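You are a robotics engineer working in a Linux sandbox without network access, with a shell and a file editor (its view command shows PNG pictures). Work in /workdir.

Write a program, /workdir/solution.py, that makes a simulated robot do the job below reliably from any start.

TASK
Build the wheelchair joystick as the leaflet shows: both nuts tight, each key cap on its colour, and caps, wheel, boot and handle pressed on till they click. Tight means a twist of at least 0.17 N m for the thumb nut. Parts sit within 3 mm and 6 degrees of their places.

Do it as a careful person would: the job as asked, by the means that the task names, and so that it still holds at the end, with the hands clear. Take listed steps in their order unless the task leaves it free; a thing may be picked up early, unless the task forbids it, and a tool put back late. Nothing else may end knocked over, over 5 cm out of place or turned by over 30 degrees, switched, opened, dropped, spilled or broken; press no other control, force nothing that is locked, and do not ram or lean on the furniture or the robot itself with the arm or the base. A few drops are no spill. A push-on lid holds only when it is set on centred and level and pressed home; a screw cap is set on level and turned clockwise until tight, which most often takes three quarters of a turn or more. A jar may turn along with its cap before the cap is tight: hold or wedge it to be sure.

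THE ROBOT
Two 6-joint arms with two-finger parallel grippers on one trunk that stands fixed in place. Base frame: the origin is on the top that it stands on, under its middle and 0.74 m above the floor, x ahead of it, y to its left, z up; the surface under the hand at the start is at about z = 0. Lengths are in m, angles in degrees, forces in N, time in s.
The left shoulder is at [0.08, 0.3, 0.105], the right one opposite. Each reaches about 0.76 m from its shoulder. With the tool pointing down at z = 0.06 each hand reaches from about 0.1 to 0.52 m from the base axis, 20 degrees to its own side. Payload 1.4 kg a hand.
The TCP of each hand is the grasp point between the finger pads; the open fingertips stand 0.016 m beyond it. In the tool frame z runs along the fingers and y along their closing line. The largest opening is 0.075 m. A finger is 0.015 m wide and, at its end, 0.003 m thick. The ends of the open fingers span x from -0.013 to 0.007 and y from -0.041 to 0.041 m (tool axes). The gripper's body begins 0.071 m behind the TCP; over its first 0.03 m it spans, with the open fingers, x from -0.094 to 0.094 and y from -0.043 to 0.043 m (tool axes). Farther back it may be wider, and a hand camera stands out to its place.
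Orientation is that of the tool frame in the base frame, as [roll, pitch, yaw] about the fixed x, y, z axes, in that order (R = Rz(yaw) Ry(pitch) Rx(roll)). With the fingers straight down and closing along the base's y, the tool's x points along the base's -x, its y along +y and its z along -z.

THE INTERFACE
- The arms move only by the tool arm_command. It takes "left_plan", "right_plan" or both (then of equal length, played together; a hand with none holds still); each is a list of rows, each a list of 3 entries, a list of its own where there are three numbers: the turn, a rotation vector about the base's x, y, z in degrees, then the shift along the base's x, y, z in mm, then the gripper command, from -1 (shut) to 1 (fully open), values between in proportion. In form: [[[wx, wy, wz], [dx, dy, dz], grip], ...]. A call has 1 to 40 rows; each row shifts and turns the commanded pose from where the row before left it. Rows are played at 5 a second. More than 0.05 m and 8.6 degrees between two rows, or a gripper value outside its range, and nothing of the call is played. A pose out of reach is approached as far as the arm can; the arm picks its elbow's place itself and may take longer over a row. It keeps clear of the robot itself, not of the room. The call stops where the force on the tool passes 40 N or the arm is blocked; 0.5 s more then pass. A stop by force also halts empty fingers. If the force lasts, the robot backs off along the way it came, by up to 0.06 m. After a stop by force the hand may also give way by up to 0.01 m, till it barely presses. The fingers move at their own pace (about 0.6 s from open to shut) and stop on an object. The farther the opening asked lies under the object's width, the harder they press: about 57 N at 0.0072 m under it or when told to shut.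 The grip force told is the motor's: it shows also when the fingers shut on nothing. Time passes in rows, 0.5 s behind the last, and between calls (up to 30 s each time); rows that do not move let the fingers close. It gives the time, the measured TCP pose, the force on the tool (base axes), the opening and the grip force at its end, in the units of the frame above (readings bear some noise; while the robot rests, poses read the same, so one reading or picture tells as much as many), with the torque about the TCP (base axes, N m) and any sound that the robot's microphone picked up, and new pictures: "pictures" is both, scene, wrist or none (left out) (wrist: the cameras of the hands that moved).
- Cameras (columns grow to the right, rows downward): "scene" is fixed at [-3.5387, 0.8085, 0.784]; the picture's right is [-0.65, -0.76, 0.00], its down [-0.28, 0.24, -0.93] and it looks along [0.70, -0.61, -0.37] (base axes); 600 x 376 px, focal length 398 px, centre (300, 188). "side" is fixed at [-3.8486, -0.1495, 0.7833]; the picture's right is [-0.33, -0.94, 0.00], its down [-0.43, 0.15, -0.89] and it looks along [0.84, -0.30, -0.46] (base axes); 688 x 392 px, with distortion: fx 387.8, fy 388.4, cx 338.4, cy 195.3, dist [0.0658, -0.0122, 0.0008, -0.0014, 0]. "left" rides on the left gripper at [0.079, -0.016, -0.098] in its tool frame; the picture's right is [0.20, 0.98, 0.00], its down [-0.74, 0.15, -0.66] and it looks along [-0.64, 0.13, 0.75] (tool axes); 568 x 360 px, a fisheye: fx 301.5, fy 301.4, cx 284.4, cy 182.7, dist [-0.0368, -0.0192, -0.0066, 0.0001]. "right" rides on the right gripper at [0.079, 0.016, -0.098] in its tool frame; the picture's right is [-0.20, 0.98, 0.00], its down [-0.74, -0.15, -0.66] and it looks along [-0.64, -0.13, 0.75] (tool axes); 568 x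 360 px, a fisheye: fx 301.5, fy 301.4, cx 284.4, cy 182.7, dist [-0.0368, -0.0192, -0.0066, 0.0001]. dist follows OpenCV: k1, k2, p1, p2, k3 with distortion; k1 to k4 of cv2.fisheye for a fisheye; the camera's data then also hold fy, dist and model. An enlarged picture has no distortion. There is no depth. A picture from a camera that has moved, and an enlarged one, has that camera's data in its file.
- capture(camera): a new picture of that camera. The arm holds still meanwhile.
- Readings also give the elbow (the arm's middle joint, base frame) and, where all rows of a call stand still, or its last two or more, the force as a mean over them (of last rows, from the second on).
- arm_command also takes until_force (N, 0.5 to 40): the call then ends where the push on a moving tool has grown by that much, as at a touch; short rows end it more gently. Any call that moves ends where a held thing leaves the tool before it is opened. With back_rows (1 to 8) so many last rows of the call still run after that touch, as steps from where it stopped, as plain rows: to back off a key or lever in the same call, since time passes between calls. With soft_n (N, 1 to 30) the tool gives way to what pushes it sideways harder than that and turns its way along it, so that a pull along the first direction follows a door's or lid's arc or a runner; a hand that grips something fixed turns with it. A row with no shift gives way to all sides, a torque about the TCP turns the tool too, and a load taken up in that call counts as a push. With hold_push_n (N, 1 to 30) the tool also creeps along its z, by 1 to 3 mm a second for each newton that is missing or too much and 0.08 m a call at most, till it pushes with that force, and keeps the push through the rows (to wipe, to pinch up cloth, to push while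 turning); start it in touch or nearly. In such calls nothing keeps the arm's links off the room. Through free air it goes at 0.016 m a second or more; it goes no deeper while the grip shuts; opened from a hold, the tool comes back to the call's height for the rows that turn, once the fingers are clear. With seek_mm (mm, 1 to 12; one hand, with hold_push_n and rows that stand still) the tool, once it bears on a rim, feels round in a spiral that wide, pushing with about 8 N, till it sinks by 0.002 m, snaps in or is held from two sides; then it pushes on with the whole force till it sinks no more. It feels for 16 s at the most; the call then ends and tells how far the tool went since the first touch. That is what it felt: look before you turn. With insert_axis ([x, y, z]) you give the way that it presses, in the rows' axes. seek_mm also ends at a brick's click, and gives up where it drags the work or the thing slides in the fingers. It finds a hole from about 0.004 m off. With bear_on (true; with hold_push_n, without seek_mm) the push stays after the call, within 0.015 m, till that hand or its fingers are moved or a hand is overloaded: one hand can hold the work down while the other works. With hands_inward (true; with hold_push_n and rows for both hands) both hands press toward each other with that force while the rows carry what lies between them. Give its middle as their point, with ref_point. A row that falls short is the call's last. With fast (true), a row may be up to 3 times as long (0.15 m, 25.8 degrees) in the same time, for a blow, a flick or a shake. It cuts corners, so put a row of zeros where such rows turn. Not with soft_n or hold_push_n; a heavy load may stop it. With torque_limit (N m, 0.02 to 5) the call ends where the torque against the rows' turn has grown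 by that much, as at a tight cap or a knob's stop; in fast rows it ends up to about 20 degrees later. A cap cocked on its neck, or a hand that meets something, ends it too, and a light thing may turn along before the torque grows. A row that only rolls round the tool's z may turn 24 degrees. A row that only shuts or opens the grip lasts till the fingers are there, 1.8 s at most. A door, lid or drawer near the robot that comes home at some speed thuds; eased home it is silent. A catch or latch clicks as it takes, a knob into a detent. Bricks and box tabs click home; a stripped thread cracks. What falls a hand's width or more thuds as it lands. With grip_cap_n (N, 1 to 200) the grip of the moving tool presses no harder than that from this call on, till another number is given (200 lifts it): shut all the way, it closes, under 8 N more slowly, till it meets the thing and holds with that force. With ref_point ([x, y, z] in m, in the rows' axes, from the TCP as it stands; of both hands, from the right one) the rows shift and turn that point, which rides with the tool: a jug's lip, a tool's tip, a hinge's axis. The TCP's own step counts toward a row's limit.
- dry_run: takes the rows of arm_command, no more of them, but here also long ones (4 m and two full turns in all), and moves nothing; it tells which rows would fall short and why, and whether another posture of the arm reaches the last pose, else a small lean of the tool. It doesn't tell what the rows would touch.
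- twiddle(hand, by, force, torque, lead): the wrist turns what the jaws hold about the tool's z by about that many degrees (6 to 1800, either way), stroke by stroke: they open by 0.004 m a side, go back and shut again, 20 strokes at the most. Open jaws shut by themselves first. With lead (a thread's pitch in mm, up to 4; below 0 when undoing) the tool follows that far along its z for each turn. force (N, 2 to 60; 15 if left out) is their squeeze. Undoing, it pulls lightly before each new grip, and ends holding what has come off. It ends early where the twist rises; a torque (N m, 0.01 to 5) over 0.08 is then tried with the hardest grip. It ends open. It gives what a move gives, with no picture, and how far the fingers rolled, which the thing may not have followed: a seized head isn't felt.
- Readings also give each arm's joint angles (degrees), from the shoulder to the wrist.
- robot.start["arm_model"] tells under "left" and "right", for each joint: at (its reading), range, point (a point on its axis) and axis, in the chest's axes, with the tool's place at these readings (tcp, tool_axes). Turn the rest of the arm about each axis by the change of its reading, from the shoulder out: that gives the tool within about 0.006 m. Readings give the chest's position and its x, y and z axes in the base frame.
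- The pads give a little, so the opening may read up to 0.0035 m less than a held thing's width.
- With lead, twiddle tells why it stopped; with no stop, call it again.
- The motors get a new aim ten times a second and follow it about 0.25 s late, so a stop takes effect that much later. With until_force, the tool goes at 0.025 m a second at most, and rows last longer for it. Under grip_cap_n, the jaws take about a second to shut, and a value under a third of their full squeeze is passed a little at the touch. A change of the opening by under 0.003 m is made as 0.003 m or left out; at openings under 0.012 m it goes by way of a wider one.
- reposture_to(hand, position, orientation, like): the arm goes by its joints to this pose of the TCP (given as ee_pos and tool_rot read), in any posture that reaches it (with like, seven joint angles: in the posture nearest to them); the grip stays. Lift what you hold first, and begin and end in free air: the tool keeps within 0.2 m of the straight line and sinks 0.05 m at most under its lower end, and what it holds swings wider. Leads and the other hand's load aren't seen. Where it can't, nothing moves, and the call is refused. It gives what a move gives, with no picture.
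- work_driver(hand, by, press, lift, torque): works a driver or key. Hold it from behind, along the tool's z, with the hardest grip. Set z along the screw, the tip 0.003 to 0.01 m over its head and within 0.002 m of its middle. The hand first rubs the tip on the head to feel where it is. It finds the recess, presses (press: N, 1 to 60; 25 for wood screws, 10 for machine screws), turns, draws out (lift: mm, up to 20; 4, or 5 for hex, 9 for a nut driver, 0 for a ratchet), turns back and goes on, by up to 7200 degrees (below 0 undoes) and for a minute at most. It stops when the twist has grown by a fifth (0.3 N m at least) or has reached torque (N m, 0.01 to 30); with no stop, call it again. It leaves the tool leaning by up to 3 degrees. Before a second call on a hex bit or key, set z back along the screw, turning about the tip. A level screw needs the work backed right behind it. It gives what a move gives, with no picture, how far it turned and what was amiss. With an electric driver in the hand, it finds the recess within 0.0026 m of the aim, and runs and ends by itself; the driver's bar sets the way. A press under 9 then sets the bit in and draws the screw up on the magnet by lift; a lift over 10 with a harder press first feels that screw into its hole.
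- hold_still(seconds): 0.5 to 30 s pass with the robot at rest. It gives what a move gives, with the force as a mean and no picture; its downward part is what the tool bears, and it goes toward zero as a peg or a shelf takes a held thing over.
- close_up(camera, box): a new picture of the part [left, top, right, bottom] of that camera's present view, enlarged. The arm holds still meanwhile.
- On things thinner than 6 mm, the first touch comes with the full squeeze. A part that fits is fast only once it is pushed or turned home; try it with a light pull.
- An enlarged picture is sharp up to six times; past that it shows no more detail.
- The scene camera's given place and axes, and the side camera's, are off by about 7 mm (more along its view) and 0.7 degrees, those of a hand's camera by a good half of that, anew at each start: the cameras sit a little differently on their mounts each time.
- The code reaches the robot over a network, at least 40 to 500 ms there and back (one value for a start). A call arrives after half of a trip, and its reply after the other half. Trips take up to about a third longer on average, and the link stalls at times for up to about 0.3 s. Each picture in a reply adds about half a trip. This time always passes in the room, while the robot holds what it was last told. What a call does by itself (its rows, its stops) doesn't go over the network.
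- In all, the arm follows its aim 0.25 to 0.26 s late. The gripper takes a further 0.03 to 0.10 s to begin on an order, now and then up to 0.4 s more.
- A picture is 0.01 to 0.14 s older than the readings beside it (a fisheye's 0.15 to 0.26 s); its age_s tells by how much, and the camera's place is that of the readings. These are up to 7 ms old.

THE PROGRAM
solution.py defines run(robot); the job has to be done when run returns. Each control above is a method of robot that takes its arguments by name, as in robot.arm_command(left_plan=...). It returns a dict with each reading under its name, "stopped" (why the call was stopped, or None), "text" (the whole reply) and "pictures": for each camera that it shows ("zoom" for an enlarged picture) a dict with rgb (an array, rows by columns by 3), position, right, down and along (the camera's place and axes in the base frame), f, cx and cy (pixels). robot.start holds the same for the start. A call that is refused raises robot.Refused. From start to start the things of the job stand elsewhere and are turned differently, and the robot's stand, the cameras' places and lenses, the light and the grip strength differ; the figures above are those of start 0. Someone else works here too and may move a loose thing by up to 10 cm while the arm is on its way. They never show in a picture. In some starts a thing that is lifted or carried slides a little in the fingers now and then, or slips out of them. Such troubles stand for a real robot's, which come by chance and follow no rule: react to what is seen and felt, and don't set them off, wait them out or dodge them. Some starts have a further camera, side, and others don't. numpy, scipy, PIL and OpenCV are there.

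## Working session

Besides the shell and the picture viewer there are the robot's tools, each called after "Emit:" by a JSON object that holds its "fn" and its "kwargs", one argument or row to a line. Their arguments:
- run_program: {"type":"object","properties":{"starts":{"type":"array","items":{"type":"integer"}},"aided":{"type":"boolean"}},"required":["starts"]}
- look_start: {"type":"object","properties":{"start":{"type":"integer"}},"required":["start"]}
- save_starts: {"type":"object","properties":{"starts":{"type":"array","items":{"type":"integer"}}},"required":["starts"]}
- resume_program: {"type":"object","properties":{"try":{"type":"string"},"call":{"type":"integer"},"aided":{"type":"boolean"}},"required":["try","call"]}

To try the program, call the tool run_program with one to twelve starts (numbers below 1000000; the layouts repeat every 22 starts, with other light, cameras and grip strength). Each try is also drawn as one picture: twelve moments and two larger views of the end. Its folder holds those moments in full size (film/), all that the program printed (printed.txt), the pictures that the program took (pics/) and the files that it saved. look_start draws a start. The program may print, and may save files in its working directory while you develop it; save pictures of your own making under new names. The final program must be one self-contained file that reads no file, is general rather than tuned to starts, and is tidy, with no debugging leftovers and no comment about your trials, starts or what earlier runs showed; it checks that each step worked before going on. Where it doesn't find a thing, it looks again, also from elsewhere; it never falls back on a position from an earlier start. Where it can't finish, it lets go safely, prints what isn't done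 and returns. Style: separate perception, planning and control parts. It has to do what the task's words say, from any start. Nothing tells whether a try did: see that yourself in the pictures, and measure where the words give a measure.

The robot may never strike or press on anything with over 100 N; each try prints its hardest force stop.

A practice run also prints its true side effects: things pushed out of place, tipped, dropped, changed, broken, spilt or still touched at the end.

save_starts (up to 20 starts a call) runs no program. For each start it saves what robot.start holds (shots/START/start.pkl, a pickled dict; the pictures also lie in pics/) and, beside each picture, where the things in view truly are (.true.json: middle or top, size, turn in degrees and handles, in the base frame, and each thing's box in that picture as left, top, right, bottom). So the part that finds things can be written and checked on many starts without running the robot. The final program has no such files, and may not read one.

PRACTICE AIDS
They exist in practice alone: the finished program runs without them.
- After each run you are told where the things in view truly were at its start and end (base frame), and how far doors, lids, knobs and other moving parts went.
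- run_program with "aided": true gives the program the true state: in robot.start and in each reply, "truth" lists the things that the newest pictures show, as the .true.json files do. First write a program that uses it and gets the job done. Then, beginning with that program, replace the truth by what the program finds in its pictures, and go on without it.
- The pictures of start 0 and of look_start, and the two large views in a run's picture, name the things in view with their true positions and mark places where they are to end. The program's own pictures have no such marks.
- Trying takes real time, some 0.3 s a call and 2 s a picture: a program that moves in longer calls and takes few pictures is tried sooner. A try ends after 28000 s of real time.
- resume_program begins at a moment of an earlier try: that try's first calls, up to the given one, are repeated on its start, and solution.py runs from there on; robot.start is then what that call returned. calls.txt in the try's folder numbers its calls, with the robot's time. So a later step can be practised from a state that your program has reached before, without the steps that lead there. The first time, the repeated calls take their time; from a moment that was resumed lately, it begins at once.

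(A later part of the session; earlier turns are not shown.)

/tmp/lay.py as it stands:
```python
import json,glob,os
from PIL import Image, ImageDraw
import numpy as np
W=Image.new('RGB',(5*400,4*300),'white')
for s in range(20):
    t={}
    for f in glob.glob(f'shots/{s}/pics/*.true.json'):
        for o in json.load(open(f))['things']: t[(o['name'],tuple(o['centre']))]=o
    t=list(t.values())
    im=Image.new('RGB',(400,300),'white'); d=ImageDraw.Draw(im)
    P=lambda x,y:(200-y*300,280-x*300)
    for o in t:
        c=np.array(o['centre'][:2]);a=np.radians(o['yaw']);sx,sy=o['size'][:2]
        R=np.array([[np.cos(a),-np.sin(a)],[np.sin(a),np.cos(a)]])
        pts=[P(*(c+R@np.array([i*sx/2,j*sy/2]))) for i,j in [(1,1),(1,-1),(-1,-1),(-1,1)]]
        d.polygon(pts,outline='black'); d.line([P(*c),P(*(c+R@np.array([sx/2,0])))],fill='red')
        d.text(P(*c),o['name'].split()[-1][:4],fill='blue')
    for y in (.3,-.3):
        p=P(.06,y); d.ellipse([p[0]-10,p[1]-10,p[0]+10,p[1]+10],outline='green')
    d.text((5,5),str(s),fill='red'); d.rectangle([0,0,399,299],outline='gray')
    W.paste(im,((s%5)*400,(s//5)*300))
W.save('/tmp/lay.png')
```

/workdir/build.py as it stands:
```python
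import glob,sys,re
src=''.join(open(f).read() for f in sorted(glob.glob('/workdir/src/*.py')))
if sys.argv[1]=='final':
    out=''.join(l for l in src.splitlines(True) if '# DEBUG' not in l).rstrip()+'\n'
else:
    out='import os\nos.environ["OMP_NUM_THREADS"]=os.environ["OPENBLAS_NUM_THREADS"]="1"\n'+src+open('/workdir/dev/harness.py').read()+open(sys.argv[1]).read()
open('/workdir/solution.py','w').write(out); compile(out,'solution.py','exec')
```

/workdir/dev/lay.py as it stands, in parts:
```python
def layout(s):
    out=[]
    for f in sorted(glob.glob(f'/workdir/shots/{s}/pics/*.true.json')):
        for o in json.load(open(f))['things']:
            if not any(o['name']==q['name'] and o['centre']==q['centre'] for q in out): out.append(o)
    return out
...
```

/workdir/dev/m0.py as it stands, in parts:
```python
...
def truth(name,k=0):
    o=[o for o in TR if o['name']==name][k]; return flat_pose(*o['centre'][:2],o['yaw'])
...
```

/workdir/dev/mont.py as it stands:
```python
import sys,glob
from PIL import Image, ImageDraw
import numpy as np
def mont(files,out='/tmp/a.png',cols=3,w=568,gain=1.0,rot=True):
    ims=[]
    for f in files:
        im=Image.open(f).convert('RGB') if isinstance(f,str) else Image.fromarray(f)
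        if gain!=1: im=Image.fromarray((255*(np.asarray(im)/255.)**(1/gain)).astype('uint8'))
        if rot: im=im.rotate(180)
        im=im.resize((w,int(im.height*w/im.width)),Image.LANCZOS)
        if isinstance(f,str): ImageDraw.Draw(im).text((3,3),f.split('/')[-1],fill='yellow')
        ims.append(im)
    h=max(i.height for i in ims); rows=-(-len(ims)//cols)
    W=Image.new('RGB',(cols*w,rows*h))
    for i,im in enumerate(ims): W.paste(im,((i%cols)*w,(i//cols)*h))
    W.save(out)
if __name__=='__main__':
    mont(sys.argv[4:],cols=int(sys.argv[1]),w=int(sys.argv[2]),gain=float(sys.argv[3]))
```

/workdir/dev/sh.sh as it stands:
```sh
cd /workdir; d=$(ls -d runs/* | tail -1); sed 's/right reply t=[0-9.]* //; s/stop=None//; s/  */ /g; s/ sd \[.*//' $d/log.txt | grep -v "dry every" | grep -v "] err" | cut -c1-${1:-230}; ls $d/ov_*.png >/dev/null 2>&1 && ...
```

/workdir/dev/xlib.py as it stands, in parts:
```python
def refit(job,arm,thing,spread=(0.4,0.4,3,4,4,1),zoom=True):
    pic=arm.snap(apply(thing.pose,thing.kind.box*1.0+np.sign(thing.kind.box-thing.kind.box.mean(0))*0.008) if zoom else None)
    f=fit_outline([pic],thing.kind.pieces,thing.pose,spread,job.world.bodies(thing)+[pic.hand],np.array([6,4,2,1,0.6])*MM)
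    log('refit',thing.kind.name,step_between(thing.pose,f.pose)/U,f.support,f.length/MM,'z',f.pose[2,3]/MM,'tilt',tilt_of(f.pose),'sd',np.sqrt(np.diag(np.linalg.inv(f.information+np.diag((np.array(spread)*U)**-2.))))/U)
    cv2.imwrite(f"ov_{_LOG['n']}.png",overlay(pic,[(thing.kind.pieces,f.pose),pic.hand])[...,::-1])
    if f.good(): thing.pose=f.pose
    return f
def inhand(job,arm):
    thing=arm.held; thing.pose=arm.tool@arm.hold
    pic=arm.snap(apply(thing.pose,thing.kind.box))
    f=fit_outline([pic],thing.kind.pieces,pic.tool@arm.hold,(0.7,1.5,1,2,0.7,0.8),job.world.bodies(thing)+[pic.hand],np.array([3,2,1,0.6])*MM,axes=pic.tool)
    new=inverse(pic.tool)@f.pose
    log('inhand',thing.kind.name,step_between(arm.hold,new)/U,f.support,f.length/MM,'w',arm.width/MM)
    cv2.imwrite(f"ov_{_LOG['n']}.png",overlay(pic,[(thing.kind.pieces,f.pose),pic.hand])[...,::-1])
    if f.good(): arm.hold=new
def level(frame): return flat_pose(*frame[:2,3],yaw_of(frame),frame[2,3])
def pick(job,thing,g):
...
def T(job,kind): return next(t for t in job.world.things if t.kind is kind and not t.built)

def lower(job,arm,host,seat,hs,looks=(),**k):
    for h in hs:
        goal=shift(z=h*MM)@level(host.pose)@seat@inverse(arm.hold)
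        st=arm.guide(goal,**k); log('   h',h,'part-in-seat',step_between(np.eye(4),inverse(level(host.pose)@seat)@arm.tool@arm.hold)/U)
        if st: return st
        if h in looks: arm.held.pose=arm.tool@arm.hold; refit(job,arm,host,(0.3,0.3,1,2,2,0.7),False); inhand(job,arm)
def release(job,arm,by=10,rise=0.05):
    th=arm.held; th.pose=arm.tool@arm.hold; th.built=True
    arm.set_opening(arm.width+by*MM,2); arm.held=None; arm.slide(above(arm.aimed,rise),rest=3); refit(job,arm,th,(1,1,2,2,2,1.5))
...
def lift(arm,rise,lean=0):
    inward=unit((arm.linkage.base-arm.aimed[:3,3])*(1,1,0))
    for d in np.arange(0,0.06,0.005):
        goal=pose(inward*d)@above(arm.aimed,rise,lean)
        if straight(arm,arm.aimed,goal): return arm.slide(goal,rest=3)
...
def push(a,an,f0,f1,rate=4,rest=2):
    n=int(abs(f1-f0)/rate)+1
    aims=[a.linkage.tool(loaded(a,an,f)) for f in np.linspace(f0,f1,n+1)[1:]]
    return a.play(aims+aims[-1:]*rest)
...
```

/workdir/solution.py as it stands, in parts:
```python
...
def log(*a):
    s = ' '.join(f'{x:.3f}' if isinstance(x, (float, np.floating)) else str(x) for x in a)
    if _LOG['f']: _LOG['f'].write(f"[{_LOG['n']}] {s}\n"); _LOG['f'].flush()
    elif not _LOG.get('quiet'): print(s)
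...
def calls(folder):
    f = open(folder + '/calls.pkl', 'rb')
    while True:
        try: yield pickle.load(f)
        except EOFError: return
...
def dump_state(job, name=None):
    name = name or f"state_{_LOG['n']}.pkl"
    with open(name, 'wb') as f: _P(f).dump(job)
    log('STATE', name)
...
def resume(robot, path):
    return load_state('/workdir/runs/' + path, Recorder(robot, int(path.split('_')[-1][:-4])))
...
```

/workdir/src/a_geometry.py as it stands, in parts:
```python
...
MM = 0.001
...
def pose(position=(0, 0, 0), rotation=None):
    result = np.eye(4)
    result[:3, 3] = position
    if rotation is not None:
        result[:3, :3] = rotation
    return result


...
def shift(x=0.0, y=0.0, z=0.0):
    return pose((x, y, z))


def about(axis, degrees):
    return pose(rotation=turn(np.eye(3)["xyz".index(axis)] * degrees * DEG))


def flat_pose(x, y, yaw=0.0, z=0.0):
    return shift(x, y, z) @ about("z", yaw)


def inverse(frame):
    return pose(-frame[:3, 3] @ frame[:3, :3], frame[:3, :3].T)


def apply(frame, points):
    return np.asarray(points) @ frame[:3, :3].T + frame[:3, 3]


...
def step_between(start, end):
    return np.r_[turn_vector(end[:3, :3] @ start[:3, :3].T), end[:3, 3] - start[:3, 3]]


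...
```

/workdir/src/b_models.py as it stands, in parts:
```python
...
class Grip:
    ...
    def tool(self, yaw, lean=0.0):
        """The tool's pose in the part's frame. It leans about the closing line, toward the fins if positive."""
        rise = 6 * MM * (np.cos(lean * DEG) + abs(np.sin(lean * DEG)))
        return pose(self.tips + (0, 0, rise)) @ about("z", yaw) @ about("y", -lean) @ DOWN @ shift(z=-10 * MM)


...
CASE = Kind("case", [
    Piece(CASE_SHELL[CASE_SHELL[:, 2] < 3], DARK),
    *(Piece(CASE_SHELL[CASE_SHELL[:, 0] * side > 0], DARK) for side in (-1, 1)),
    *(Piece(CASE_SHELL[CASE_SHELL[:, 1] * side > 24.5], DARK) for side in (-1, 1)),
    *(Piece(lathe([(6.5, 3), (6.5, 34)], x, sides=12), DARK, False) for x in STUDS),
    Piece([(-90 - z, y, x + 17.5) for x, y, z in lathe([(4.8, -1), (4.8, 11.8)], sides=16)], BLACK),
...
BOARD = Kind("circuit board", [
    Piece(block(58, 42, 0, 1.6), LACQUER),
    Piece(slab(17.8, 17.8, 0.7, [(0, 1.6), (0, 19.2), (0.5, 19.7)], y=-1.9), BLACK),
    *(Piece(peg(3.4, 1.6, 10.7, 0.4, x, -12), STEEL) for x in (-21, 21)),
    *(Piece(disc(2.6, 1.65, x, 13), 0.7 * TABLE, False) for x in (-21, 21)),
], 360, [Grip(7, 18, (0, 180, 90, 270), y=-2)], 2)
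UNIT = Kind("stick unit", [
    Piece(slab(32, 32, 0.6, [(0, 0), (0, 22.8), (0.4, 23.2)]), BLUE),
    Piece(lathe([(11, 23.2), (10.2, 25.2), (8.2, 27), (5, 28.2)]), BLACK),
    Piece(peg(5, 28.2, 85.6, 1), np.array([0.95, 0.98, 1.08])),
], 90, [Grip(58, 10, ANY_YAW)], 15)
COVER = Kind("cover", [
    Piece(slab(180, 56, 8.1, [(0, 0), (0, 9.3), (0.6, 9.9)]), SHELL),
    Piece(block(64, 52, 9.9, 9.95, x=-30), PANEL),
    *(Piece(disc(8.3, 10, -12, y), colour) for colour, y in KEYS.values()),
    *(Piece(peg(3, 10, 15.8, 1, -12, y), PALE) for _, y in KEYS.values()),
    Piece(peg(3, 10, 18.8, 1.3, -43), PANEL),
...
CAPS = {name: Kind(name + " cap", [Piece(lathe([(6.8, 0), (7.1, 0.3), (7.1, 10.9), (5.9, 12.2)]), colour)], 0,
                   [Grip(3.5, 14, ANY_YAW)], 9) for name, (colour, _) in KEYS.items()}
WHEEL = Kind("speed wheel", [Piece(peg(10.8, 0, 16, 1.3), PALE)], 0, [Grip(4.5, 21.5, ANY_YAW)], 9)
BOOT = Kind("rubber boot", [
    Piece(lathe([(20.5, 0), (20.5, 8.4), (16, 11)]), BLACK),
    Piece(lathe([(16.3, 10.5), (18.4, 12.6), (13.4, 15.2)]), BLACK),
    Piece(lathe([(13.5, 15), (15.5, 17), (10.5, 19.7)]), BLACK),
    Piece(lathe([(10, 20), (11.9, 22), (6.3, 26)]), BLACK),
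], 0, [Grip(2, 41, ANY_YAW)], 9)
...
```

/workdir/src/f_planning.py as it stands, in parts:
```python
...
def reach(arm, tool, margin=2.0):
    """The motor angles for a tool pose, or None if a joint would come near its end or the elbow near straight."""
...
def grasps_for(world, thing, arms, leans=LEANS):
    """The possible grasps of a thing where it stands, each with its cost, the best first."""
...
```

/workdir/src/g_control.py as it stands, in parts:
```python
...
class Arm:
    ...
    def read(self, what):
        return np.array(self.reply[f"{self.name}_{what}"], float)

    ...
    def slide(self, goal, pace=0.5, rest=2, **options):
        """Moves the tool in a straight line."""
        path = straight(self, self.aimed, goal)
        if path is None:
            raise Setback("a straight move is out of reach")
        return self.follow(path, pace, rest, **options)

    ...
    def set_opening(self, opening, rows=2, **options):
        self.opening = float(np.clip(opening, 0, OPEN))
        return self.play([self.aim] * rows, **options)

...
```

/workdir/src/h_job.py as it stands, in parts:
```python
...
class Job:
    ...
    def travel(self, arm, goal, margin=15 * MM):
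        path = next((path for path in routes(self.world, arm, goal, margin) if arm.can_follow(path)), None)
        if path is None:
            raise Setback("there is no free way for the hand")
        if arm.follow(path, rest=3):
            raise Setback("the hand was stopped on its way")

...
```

```bash
cd /workdir && cat > dev/x7.py <<'E'
exec(open('/workdir/dev/xlib.py').read())
def run(robot):
    job=resume(robot,'025_start0/state_265.pkl'); a=job.right; r=a.robot
    cover=next(t for t in job.world.things if t.kind is COVER); case=next(t for t in job.world.things if t.kind is CASE)
    a.set_opening(34*MM,1); lift(a,0.07)
    new=flat_pose(*apply(a.tool,(0,0,0))[:2],-78+1,cover.pose[2,3])@shift(76.9*MM); d=new@inverse(cover.pose)
    for t in job.world.things:
        if t.kind in (CASE,COVER,BOARD,UNIT): t.pose=d@t.pose
    refit(job,a,cover,(0.3,0.3,3,4,4,0.7),False)
    for kind,seat,yaws,hs in ((CAPS['yellow'],shift(-12*MM,0,9.9*MM),(90,-90),(22,9,7,5,3)),(WHEEL,shift(-43*MM,0,9.9*MM),(0,),(25,12,10,8,6)),(BOOT,shift(30*MM,0,9.9*MM),(0,),(60,50,40,25,10,6,4))):
        b=T(job,kind); g=grasps_for(job.world,b,[a],(0,))[0][1]; pick(job,b,g)
        seat=min((seat@about('z',y-g.yaw) for y in yaws),key=lambda s:abs((reach(a,cover.pose@s@g.tool) if reach(a,cover.pose@s@g.tool) is not None else np.ones(6)*9)[5]))
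        job.travel(a,shift(z=(hs[0]+6)*MM)@level(cover.pose)@seat@inverse(a.hold))
        lower(job,a,cover,seat,hs,hs[:2]); dump_state(job)
        an=a.aim_angles; last=0
        for f in (4,8,14,20,26,32,3):
            push(a,an,last,f,3); last=f; log('   f',f,step_between(np.eye(4),inverse(level(cover.pose)@seat)@a.tool@a.hold)/U)
        a.slide(a.tool); inhand(job,a)
        release(job,a,6,0.06); log(step_between(np.eye(4),inverse(cover.pose)@b.pose)/U,[x[1:3]+x[4:] for x in truth(job,kind.name.split()[-1],'cover') if x[1][2]>0.02])
    dump_state(job)
E
python3 build.py dev/x7.py
```

```text
(no output)
```

Emit:
{"fn": "resume_program", "kwargs": {
  "try": "025_start0",
  "call": 265,
  "aided": true
}}

```text
start 0: the program ran to its end; ended at 767 s after 101 calls; force stops 0; side effects: none; picture: runs/026_start0/film.png
truly, at the start (base frame, m): joystick case middle [0.325, -0.176, 0.028], turned -42.0 degrees; stick unit middle [0.326, 0.008, 0.043], turned -148.0 degrees; circuit board middle [0.197, -0.264, 0.01], turned -77.0 degrees; joystick cover middle [0.17, 0.143, 0.01], turned 47.0 degrees; thumb nut middle [0.382, -0.024, 0.007], turned 34.0 degrees; key cap middle [0.542, -0.228, 0.006], turned -103.0 degrees; key cap middle [0.278, -0.427, 0.006], turned 45.0 degrees; key cap middle [0.234, -0.186, 0.006], turned -28.0 degrees; speed wheel middle [0.341, -0.057, 0.008], turned -101.0 degrees; rubber boot middle [0.424, -0.304, 0.013], turned 68.0 degrees; stick handle middle [0.522, -0.163, 0.014], turned -64.0 degrees; calculator middle [0.24, 0.382, 0.01], turned -53.0 degrees; joystick leaflet middle [0.555, 0.013, 0.133], turned -47.0 degrees
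truly, at the end (base frame, m): joystick case middle [0.234, -0.525, 0.028], turned -77.0 degrees; stick unit middle [0.241, -0.555, 0.047], turned 13.0 degrees; joystick cover middle [0.234, -0.526, 0.044], turned -77.0 degrees; thumb nut middle [0.216, -0.45, 0.05], turned -26.0 degrees; key cap middle [0.231, -0.514, 0.05], turned 62.0 degrees; speed wheel middle [0.225, -0.484, 0.053], turned 146.0 degrees; rubber boot middle [0.241, -0.555, 0.057], turned -8.0 degrees; calculator middle [0.24, 0.382, 0.01], turned -53.0 degrees
```

```bash
cd /workdir && sh dev/sh.sh 300 16 | sed 's/lag=\[[^]]*\]//; s/Tz=\[[^]]*\]//' | awk '/\] z=/ && !/{/ {split($0,a,"F=\\["); split(a[2],b,"]"); split($0,c,"w="); keep=" F=" b[1] " w=" c[2]; next} {print $0 keep; keep=""}'
```

```text
[268] refit cover [ 0.15 0.07 -1.19 -1.01 -1.13 0.29] 0.913 475.496 z 33.349 tilt 0.169 F= 0.6 -0.4 -0.5 w=34 gf=0.1 
[271] refit yellow cap [-0.03 -0.07 -2.94 0.05 0.42 -1.67] 0.965 51.770 z -1.704 tilt 0.071 F=-0.9 -0.5 0.5 w=37 gf=0.0 
[277] inhand yellow cap [-0.02 -0.09 -0.01 0.59 0.08 -0.29] 1.000 27.257 w 12.400 F=-0.6 -0.2 -1.3 w=12 gf=56.5 
[280] h 22 part-in-seat [ 0.12 0.01 -0.25 -0.09 -0.34 21.57] F= 1.6 -0.4 0.6 w=12 gf=57.3 
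[281] refit cover [-0.12 -0.11 0.16 0.44 0.26 -0.73] 0.981 519.414 z 32.621 tilt 0.048
[282] inhand yellow cap [-0.01 -0.05 -0.01 0.12 0. -0.17] 0.972 20.917 w 12.400
[283] h 9 part-in-seat [ 0.42 0.14 -0.09 -0.39 0.47 9.61] F=-0.6 1. 0.4 w=12 gf=57.2 
[284] refit cover [-0. -0.08 0.14 0.68 0.53 0.18] 0.984 499.602 z 32.798 tilt 0.117
[285] inhand yellow cap [-0.01 -0.11 -0.01 0.05 0.01 -0.07] 0.947 16.298 w 12.400
[286] h 7 part-in-seat [ 0.03 -0.19 0.18 -0.16 -0.62 5.3 ] F=-0.5 0.3 0.4 w=12 gf=56.7 
[287] h 5 part-in-seat [-0.28 0.12 0.2 0.68 -0.71 4.97] F=-0.3 -0.4 0.4 w=12 gf=57.8 
[288] h 3 part-in-seat [-0.18 0.12 0.2 -0.39 0.67 1.61] F= 0. -0.4 0.7 w=12 gf=56.9 
[288] STATE state_288.pkl
[289] f 4 [ 0.12 -0.07 0.18 0.56 1.49 0.3 ] F=-0.9 -1.3 3.6 w=12 gf=56.9 
[290] f 8 [ 0.42 -0.06 0.07 0.41 1.65 -0.22] F= 0.7 -1.9 7.4 w=12 gf=57.0 
[291] z=60.0  F=[ 1.1 -0.3 13.4]  w=12 gf=56.9 {'heard': 'snap'}
[291] f 14 [ 0.52 -0.17 0.16 0.21 1.87 -1.9 ]
[292] f 20 [ 0.53 -0.47 0.05 0.33 2.32 -2.5 ] F=-0.4 -0.9 19.5 w=12 gf=57.1 
[293] f 26 [ 1.31 -0.17 0.04 -0.51 3.9 -4.47] F= 0. -0.6 24.3 w=12 gf=56.7 
[294] f 32 [ 1.8 -0.16 -0.08 -1.12 5.08 -7.51] F=-0.2 -1.7 29.1 w=12 gf=57.2 
[295] f 3 [ 0.52 -0.17 0.16 0.65 1.64 -0.6 ] F=-1.5 0.6 1.5 w=12 gf=56.9 
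[297] inhand yellow cap [-0.02 -0.12 0. -0.03 -0.17 -0.01] 0.976 12.036 w 12.400 F=-0.1 1.3 2.8 w=12 gf=57.1 
[300] refit yellow cap [ 0.05 -0.05 0.03 0.28 -0.31 -0.35] 0.951 25.169 z 41.795 tilt 0.379 F= 0.2 -0.5 -1.2 w=18 gf=0.0 
[300] [ 0.28 0.27 89.9 -12.2 0.02 9. ] [([0.234, -0.526, 0.044], -77.0, [0.034, 0.053]), ([0.232, -0.514, 0.05], 62.0, [0.044, 0.056])]
[303] refit speed wheel [-0.01 -0.02 -0.87 0.02 0.58 0.72] 0.967 72.891 z 0.866 tilt 0.022 F=0.5 0.8 0.3 w=43 gf=0.0 
[309] inhand speed wheel [ 0.18 0.17 0.02 -1.53 0.16 -0.71] 0.779 43.577 w 20.000 F= 0. -0.5 -0.9 w=20 gf=56.9 
[312] h 25 part-in-seat [ 0.05 -0.25 -0.23 0.18 -0.05 24.88] F=-0.4 0.3 -0.3 w=20 gf=57.0 
[313] refit cover [ 0.04 0.08 -0.35 -0.84 -0.76 0.29] 0.946 298.794 z 33.086 tilt 0.078
[314] inhand speed wheel [-0.04 -0.1 -0.01 -0.05 -0.01 0.01] 0.288 16.682 w 20.200
[315] h 12 part-in-seat [-0.23 0.03 -0.28 0.27 -0.44 11.92] F=0.1 0.9 0.5 w=20 gf=57.2 
[316] refit cover [ 0.02 0.08 -0.04 -0.19 -0.05 -0.31] 0.974 290.722 z 32.776 tilt 0.099
[317] inhand speed wheel [ 0.01 -0.13 0.02 0.3 0.09 -0.62] 0.719 40.339 w 20.200
[318] h 10 part-in-seat [ 0.08 0.31 -0.16 0.51 1.09 9.98] F= 0.5 0.3 -0.2 w=20 gf=57.2 
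[319] h 8 part-in-seat [ 0.02 0.09 0.04 -0.19 -0.47 6.18] F= 0.2 -0.5 -0.2 w=20 gf=56.8 
[320] h 6 part-in-seat [ 0.02 0.09 0.14 -0.45 -0.42 6.18] F=-0.1 -0.2 0.  w=20 gf=57.0 
[320] STATE state_320.pkl
[321] f 4 [-0.26 -0.06 0.04 0.06 -0.77 1.92] F=0.6 0.5 0.3 w=20 gf=57.6 
[322] f 8 [-0.55 -0.22 -0.06 -0.15 -0.59 1.14] F= 0.8 -0.9 5.3 w=20 gf=56.8 
[323] z=61.2  F=[0. 0.3 9.9]  w=20 gf=57.0 {'heard': 'snap'}
[323] f 14 [-0.76 -0.15 -0.17 0.85 -0.64 -0.22]
[324] f 20 [-0.39 -0.35 0.04 0.6 -0.65 -0.8 ] F= 0.9 -0.6 16.7 w=20 gf=57.2 
[325] f 26 [-0.67 -0.36 0.03 0.68 -1.03 -1.46] F= 0. -0.7 21.7 w=20 gf=56.9 
[326] f 32 [-1.23 -0.08 -0.07 0.61 -3.18 -4.51] F=-0.8 -0.2 25.9 w=20 gf=57.0 
[327] f 3 [-0.48 -0. 0.04 -0.64 -0.46 0.58] F= 0.5 -1. -0.5 w=20 gf=56.8 
[329] inhand speed wheel [ 0.11 0.18 0.03 -0.02 -0.05 -0.01] 0.396 21.841 w 20.200 F=-0.5 0.5 2.9 w=20 gf=56.6 
[332] refit speed wheel [ 0.11 -0.15 0.2 -0.26 0.07 1.19] 0.722 58.550 z 44.122 tilt 0.365 F=0. 0.1 0.1 w=26 gf=0.0 
[332] [ -0.23 0.15 -44.97 -43.61 0.21 11.27] [([0.234, -0.526, 0.044], -77.0, [0.034, 0.053]), ([0.224, -0.484, 0.053], 146.0, [0.044, 0.061])]
[335] refit rubber boot [-0.02 -0.07 -0.57 -1.36 1.18 2.76] 0.973 161.275 z 2.991 tilt 0.076 F=-1.1 -0.8 0.2 w=63 gf=0.0 
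[341] inhand rubber boot [-0.2 1.13 -0.02 -1. -1.85 0.5 ] 0.137 13.909 w 25.800 F=-0.1 -0.7 -1.4 w=26 gf=57.1 
[344] h 60 part-in-seat [-0.24 0.14 -0.33 0.13 -0.28 60.72] F=-1.2 0.8 -0.7 w=26 gf=57.2 
[345] refit cover [0.12 0.07 0.11 0.55 0.2 0.7 ] 0.853 408.924 z 33.480 tilt 0.237
[346] inhand rubber boot [-0.3 0.78 -0.02 -1.05 -2.21 0.44] 0.146 14.882 w 25.800
[347] h 50 part-in-seat [-0.15 0.01 -0.04 0.05 -0.29 49.6 ] F=-0.5 -1.6 0.1 w=26 gf=56.9 
[348] refit cover [ 0.07 -0.02 0.09 0.3 0.31 -0.16] 0.884 420.711 z 33.320 tilt 0.287
[349] inhand rubber boot [-0.28 0.78 -0.06 -0.93 -2.16 0.46] 0.118 12.034 w 25.800
[350] h 40 part-in-seat [-0.15 0.01 -0.03 -0.09 -0.44 39.87] F=-0.3 -1.4 0.3 w=26 gf=57.0 
[351] h 25 part-in-seat [ 0.34 -0.22 0.17 -0.33 0.09 27.48] F=0.2 0.3 1.3 w=40 gf=57.3 
[352] h 10 part-in-seat [ 0.21 0.11 0.27 -1.15 0.33 10.89] F=-0.5 -0.2 0.9 w=40 gf=57.0 
[353] h 6 part-in-seat [-0.13 0.1 -0.13 0.06 0.05 6.77] F=-1.1 0.3 0.4 w=40 gf=57.2 
[354] h 4 part-in-seat [-0.13 0.1 -0.13 0.13 0.01 5.67] F=-0.1 -1.1 3.6 w=40 gf=56.7 
[354] STATE state_354.pkl
[355] f 4 [-0.12 0.09 -0.13 0.02 -0.35 4.87] F= 1.3 -2.5 8.1 w=40 gf=57.3 
[356] f 8 [-0.22 0.12 -0.13 -0.26 -0.25 4.17] F= 0.6 -2. 10.7 w=40 gf=56.6 
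[357] f 14 [-0.14 -0. -0.13 -0.3 -0.72 3.55] F= 0.2 -1.9 16.4 w=40 gf=56.4 
[358] f 20 [-0.34 0.05 -0.13 -0.51 -0.69 1.85] F=-0.6 -1.3 20.9 w=40 gf=57.1 
[359] z=57.6  F=[-0.3 -1.4 24.8]  w=40 gf=56.8 {'heard': 'snap'}
[359] f 26 [-0.24 1.23 -0.13 -3.97 -1.09 -3.93]
[360] f 32 [-0.22 1.73 -0.13 -4.82 -1.09 -7.49] F= 0.5 -1.6 30.6 w=40 gf=57.0 
[361] f 3 [ 0.15 0.73 -0.03 -2.36 -0.22 -0.23] F=-0.1 0.5 2.8 w=40 gf=56.4 
[363] inhand rubber boot [-0.07 0.13 -0.02 -0.27 0.5 -2.04] 0.879 88.606 w 40.400 F= 0.5 -1.3 3.2 w=40 gf=56.8 
[366] refit rubber boot [-0.67 -0.15 0.01 0.23 -0.21 2.92] 0.908 132.851 z 48.123 tilt 0.102 F= 0.6 -0.4 -1.3 w=46 gf=0.1 
[366] [ 0.05 -0.2 14.9 28.32 -0.37 14.94] [([0.234, -0.526, 0.044], -77.0, [0.034, 0.053]), ([0.241, -0.555, 0.057], -8.0, [0.044, 0.07])]
[366] STATE state_366.pkl
```

View /tmp/a.png

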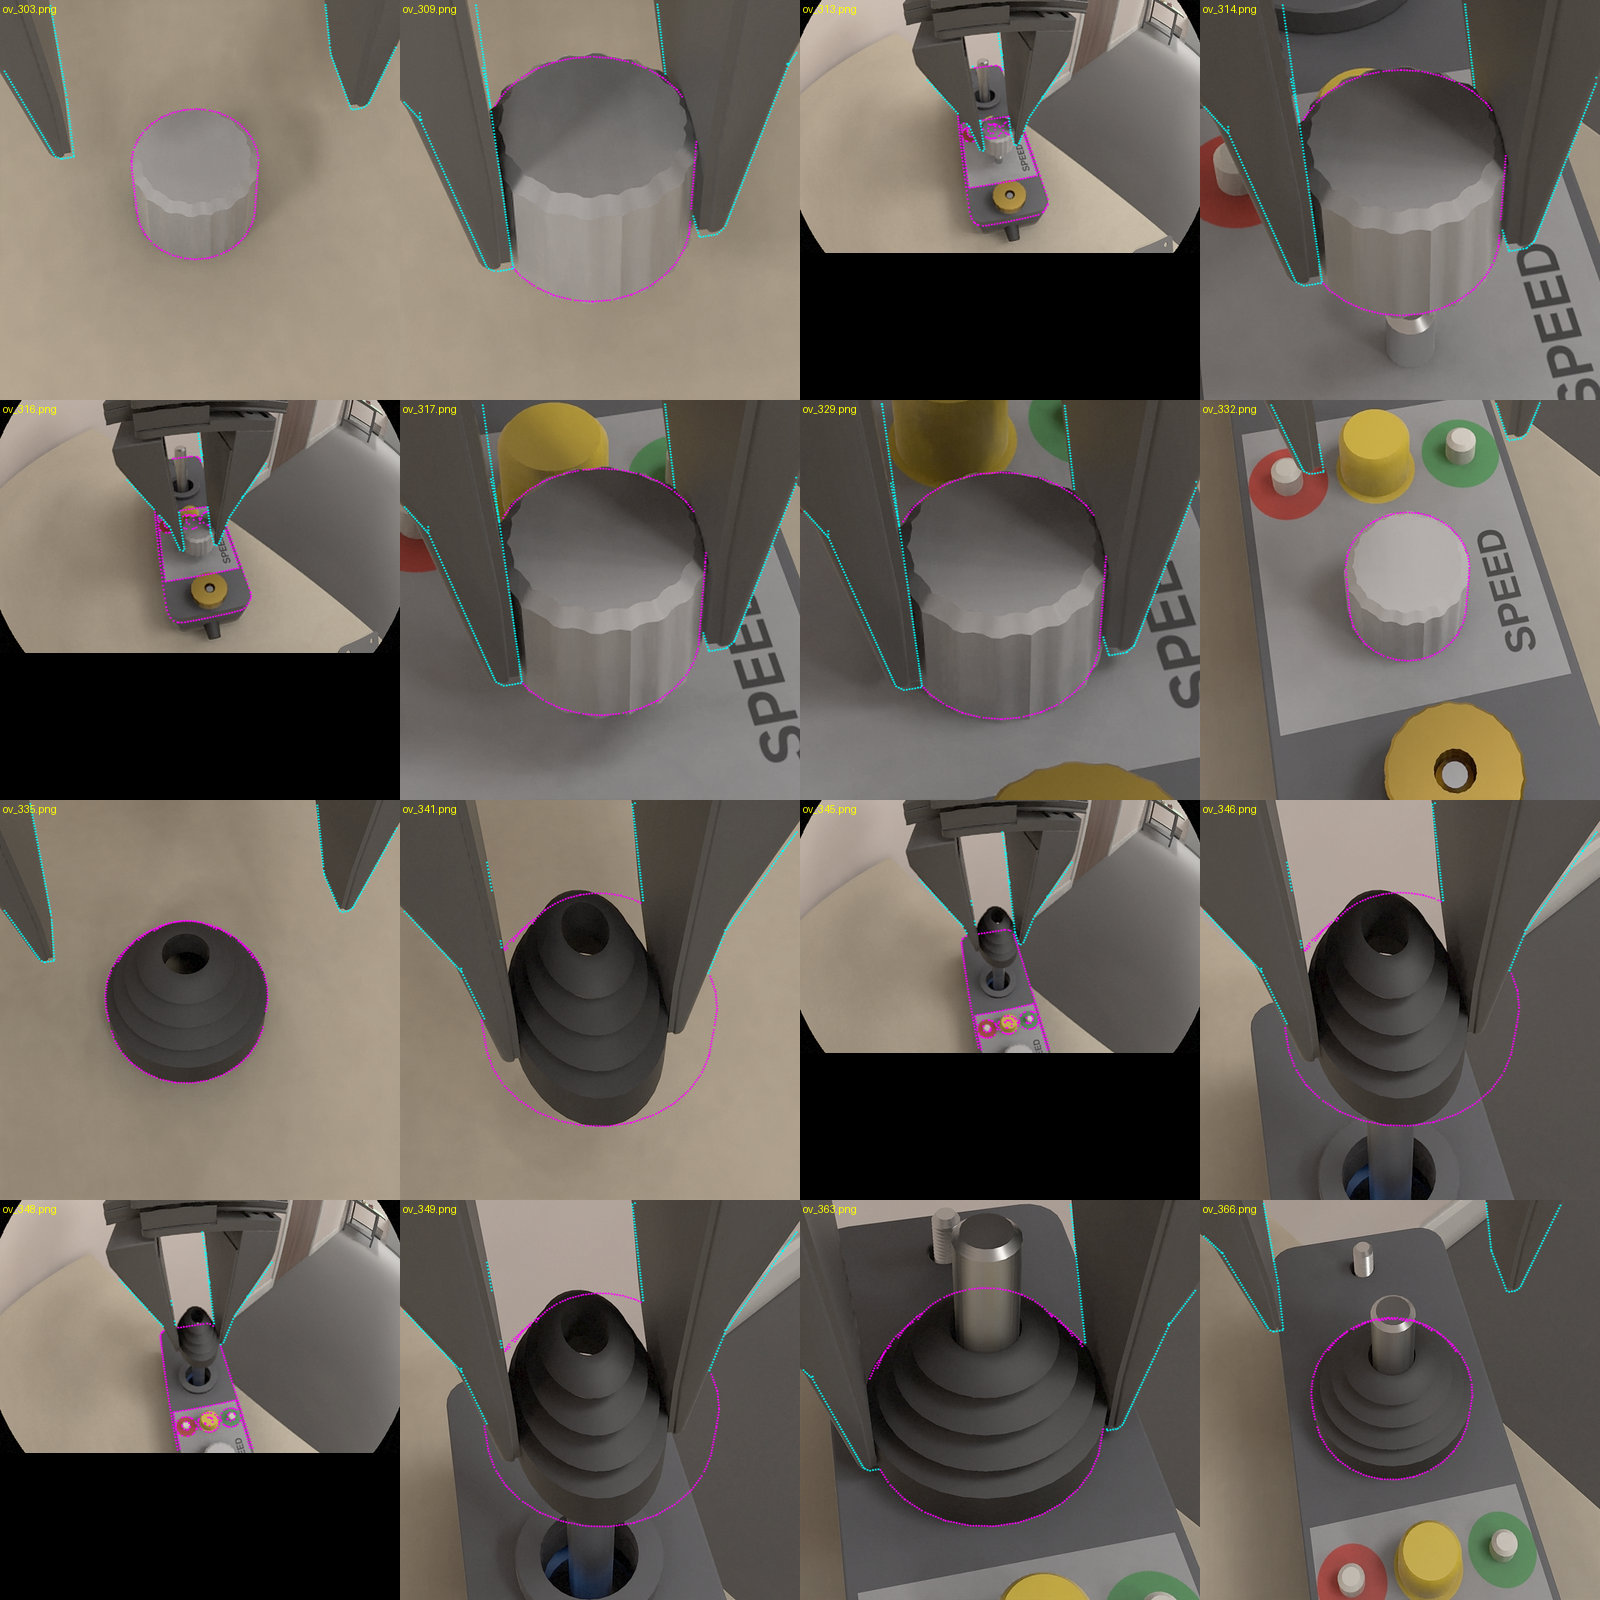

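```bash
cd /workdir && grep -h -A2 "fall short" runs/01[0-3]*/log.txt | cut -c1-330 | awk 'NR<8'; python3 - <<'E'
import pickle,glob
for d in sorted(glob.glob('runs/01[0-2]*')):
    try: f=open(d+'/calls.pkl','rb')
    except: continue
    seen=0
    while seen<1:
        try: n,k,r=pickle.load(f)
        except Exception: break
        if n=='dry_run' and 'would fall short' in r['text']: print(d,{a:b for a,b in r.items() if a not in('truth','text')}); seen+=1
E
cat dev/lay.py; cat dev/env.py; ls shots | head -30
```

```text
[61] 0 0 {'stopped': None, 'right hand would fall short': "row 9, 10, 11, 12, 13, 14, 15, 16, 17, 18, 19, 20, 21, 22, 23, 24, 25, 26, 27, 28, 29, 30, 31, 32 (row 9: the arm would meet the robot's body; short by 0.004 m and 0.0 degrees; no clear posture reaches the last pose from here)"} right hand would fall short: row 9, 10, 11
[62] 0 -15  right hand would fall short: row 16, 17, 18, 19, 20, 21, 22, 23, 24, 25, 26, 27, 28, 29, 30, 31, 32 (row 16: the arm would meet the robot's body; short by 0.006 m and 0.0 degrees; no clear posture reaches the last pose from here)
[63] 0 -30  right hand would fall short: row 22, 23, 24, 25, 26, 27, 28, 29, 30, 31, 32 (row 22: the arm would meet the robot's body; short by 0.003 m and 0.0 degrees; no clear posture reaches the last pose from here)
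[64] 0 -40  right hand would fall short: row 26, 27, 28, 29, 30, 31, 32 (row 26: the arm would meet the robot's body; short by 0.004 m and 0.0 degrees; no clear posture reaches the last pose from here; it does with the tool turned by [10.0, 28.0, 0.0] degrees about the base axes)
[65] 90 0  right hand would fall short: row 16, 17, 18, 19, 20, 21, 22, 23, 24, 25, 26, 27, 28, 29, 30, 31, 32 (row 16: the arm would meet the robot's body; short by 0.003 m and 0.0 degrees; no clear posture reaches the last pose from here)
[66] 90 20  right hand would fall short: row 16, 17, 18, 19, 20, 21, 22, 23, 24, 25, 26, 27, 28, 29, 30, 31, 32 (row 16: the arm would meet the robot's body; short by 0.007 m and 0.0 degrees; no clear posture reaches the last pose from here)
[67] 90 -20  right hand would fall short: row 18, 19, 20, 21, 22, 23, 24, 25, 26, 27, 28, 29, 30, 31, 32 (row 18: the arm would meet the robot's body; short by 0.007 m and 0.0 degrees; no clear posture reaches the last pose from here)
runs/011_start0 {'stopped': None, 'right hand would fall short': "row 9, 10, 11, 12, 13, 14, 15, 16, 17, 18, 19, 20, 21, 22, 23, 24, 25, 26, 27, 28, 29, 30, 31, 32 (row 9: the arm would meet the robot's body; short by 0.004 m and 0.0 degrees; no clear posture reaches the last pose from here)", 'pictures': {}}
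def layout(s):
    out=[]
    for f in sorted(glob.glob(f'/workdir/shots/{s}/pics/*.true.json')):
        for o in json.load(open(f))['things']:
            if not any(o['name']==q['name'] and o['centre']==q['centre'] for q in out): out.append(o)
    return out
def leafpiece(): return [Piece([(s,y,z) for s in (-210,210) for y,z in ((-96.5,0),(38.5,265),(96.5,0))],PALE)]
import os
os.environ['OMP_NUM_THREADS']=os.environ['OPENBLAS_NUM_THREADS']='1'
import glob,pickle,sys,time,json
for _f in sorted(glob.glob('/workdir/src/*.py')): exec(compile(open(_f).read(),_f,'exec'))
exec(open('/workdir/dev/harness.py').read())
exec(open('/workdir/dev/mont.py').read().split('if __name__')[0]); exec(open('/workdir/dev/plot.py').read())
np.set_printoptions(precision=2,suppress=True,linewidth=200)
def toolpose(r,h): return pose(r[h+'_ee_pos'],Rotation.from_euler('xyz',r[h+'_tool_rot'],degrees=True).as_matrix())
def rectify(pic,frame,xr,yr,ppm=6,grid=10,gain=1.8):
    xs=np.arange(xr[0],xr[1],1/ppm); ys=np.arange(yr[1],yr[0],-1/ppm); X,Y=np.meshgrid(xs,ys)
    uv=pic.pixels(apply(frame,np.c_[X.ravel(),Y.ravel(),0*X.ravel()]*MM)).reshape(*X.shape,2).astype('float32')
    im=cv2.remap(pic.rgb,uv,None,cv2.INTER_CUBIC); im=(255*(im/255.)**(1/gain)).astype('uint8'); o=im.copy()
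    for x in np.arange(np.ceil(xr[0]/grid)*grid,xr[1],grid):
        u=int(round((x-xr[0])*ppm)); cv2.line(o,(u,0),(u,9999),(0,255,255),1); cv2.putText(im,f'{x:.0f}',(u+1,10),0,0.33,(255,255,0))
    for y in np.arange(np.ceil(yr[0]/grid)*grid,yr[1],grid):
        u=int(round((yr[1]-y)*ppm)); cv2.line(o,(0,u),(9999,u),(0,255,255),1); cv2.putText(im,f'{y:.0f}',(0,u-1),0,0.33,(255,255,0))
    return cv2.addWeighted(im,0.75,o,0.25,0)
0
1
10
11
12
13
14
15
16
17
18
19
2
3
4
5
6
7
8
9
```

```bash
cd /workdir && cat > dev/t_lay.py <<'E'
exec(open('/workdir/dev/env.py').read()); exec(open('/workdir/dev/lay.py').read())
ab={'joystick case':'CASE','stick unit':'unit','circuit board':'brd','joystick cover':'COV','thumb nut':'nut','key cap':'cap','speed wheel':'whl','rubber boot':'boot','stick handle':'hdl'}
for s in range(20):
    out=[]
    for o in layout(s):
        if o['name'] not in ab:
            if 'leaf' not in o['name']: out.append(f"[{o['name'][:4]} {o['centre'][0]:.2f},{o['centre'][1]:.2f}]")
            continue
        p=np.array(o['centre'][:2]); rr=np.linalg.norm(p-(0.06,-0.3)); rl=np.linalg.norm(p-(0.06,0.3))
        if rr>0.42 or rr<0.17: out.append(f"{ab[o['name']]} {rr*100:.0f}/{rl*100:.0f}")
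    print(s,'; '.join(out))
E
python3 dev/t_lay.py
```

```text
0 brd 14/58; COV 46/19; nut 42/46; cap 49/71; hdl 48/65; [calc 0.24,0.38]
1 COV 55/25; nut 44/29; cap 45/39; hdl 43/47; [calc 0.64,0.40]; [rule 0.66,-0.47]
2 CASE 17/52; unit 48/24; cap 50/83; hdl 46/75; [calc 0.24,0.38]
3 CASE 14/52; COV 50/37; [calc 0.64,0.30]; [rule 0.66,-0.57]; [targ 0.23,0.69]
4 COV 46/44; hdl 13/71; [calc 0.64,0.20]; [targ 0.23,0.59]; [cone 0.35,0.69]
5 cap 43/64; [calc 0.24,0.38]
6 nut 57/72; nut 49/89; cap 42/75; [calc 0.24,0.38]
7 boot 57/80; [calc 0.24,0.38]
8 COV 46/39; nut 16/70; [calc 0.64,0.20]; [targ 0.23,0.59]; [cone 0.35,0.69]; [targ 0.16,0.64]; [targ 0.23,0.68]; [ball 0.20,0.68]
9 nut 50/81; cap 14/61; boot 14/66; hdl 44/82; [calc 0.24,0.38]
10 nut 57/85; cap 48/83; [calc 0.24,0.31]
11 COV 42/41; nut 13/63; cap 45/89; [calc 0.64,0.30]; [rule 0.66,-0.57]; [targ 0.23,0.69]
12 CASE 46/16; unit 61/9; brd 56/27; COV 75/28; nut 61/26; cap 45/28; cap 65/32; boot 62/37; [rule 0.66,-0.27]; [calc 0.64,0.60]
13 brd 43/44; COV 51/24; [calc 0.64,0.40]; [rule 0.66,-0.47]
14 unit 62/20; COV 60/34; cap 42/36; [rule 0.66,-0.37]; [calc 0.64,0.50]
15 brd 48/14; COV 70/28; cap 50/23; boot 51/30; [rule 0.66,-0.37]; [calc 0.64,0.50]
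16 CASE 17/44; boot 16/61; [calc 0.59,0.25]; [rule 0.61,-0.62]; [targ 0.18,0.64]
17 brd 16/45; cap 46/77; boot 45/99; [calc 0.24,0.31]
18 CASE 52/21; unit 55/34; brd 63/18; COV 84/29; nut 47/42; cap 45/35; whl 43/40; [rule 0.66,-0.27]; [calc 0.64,0.60]
19 COV 16/46; nut 58/89; hdl 47/87; [calc 0.24,0.38]
```

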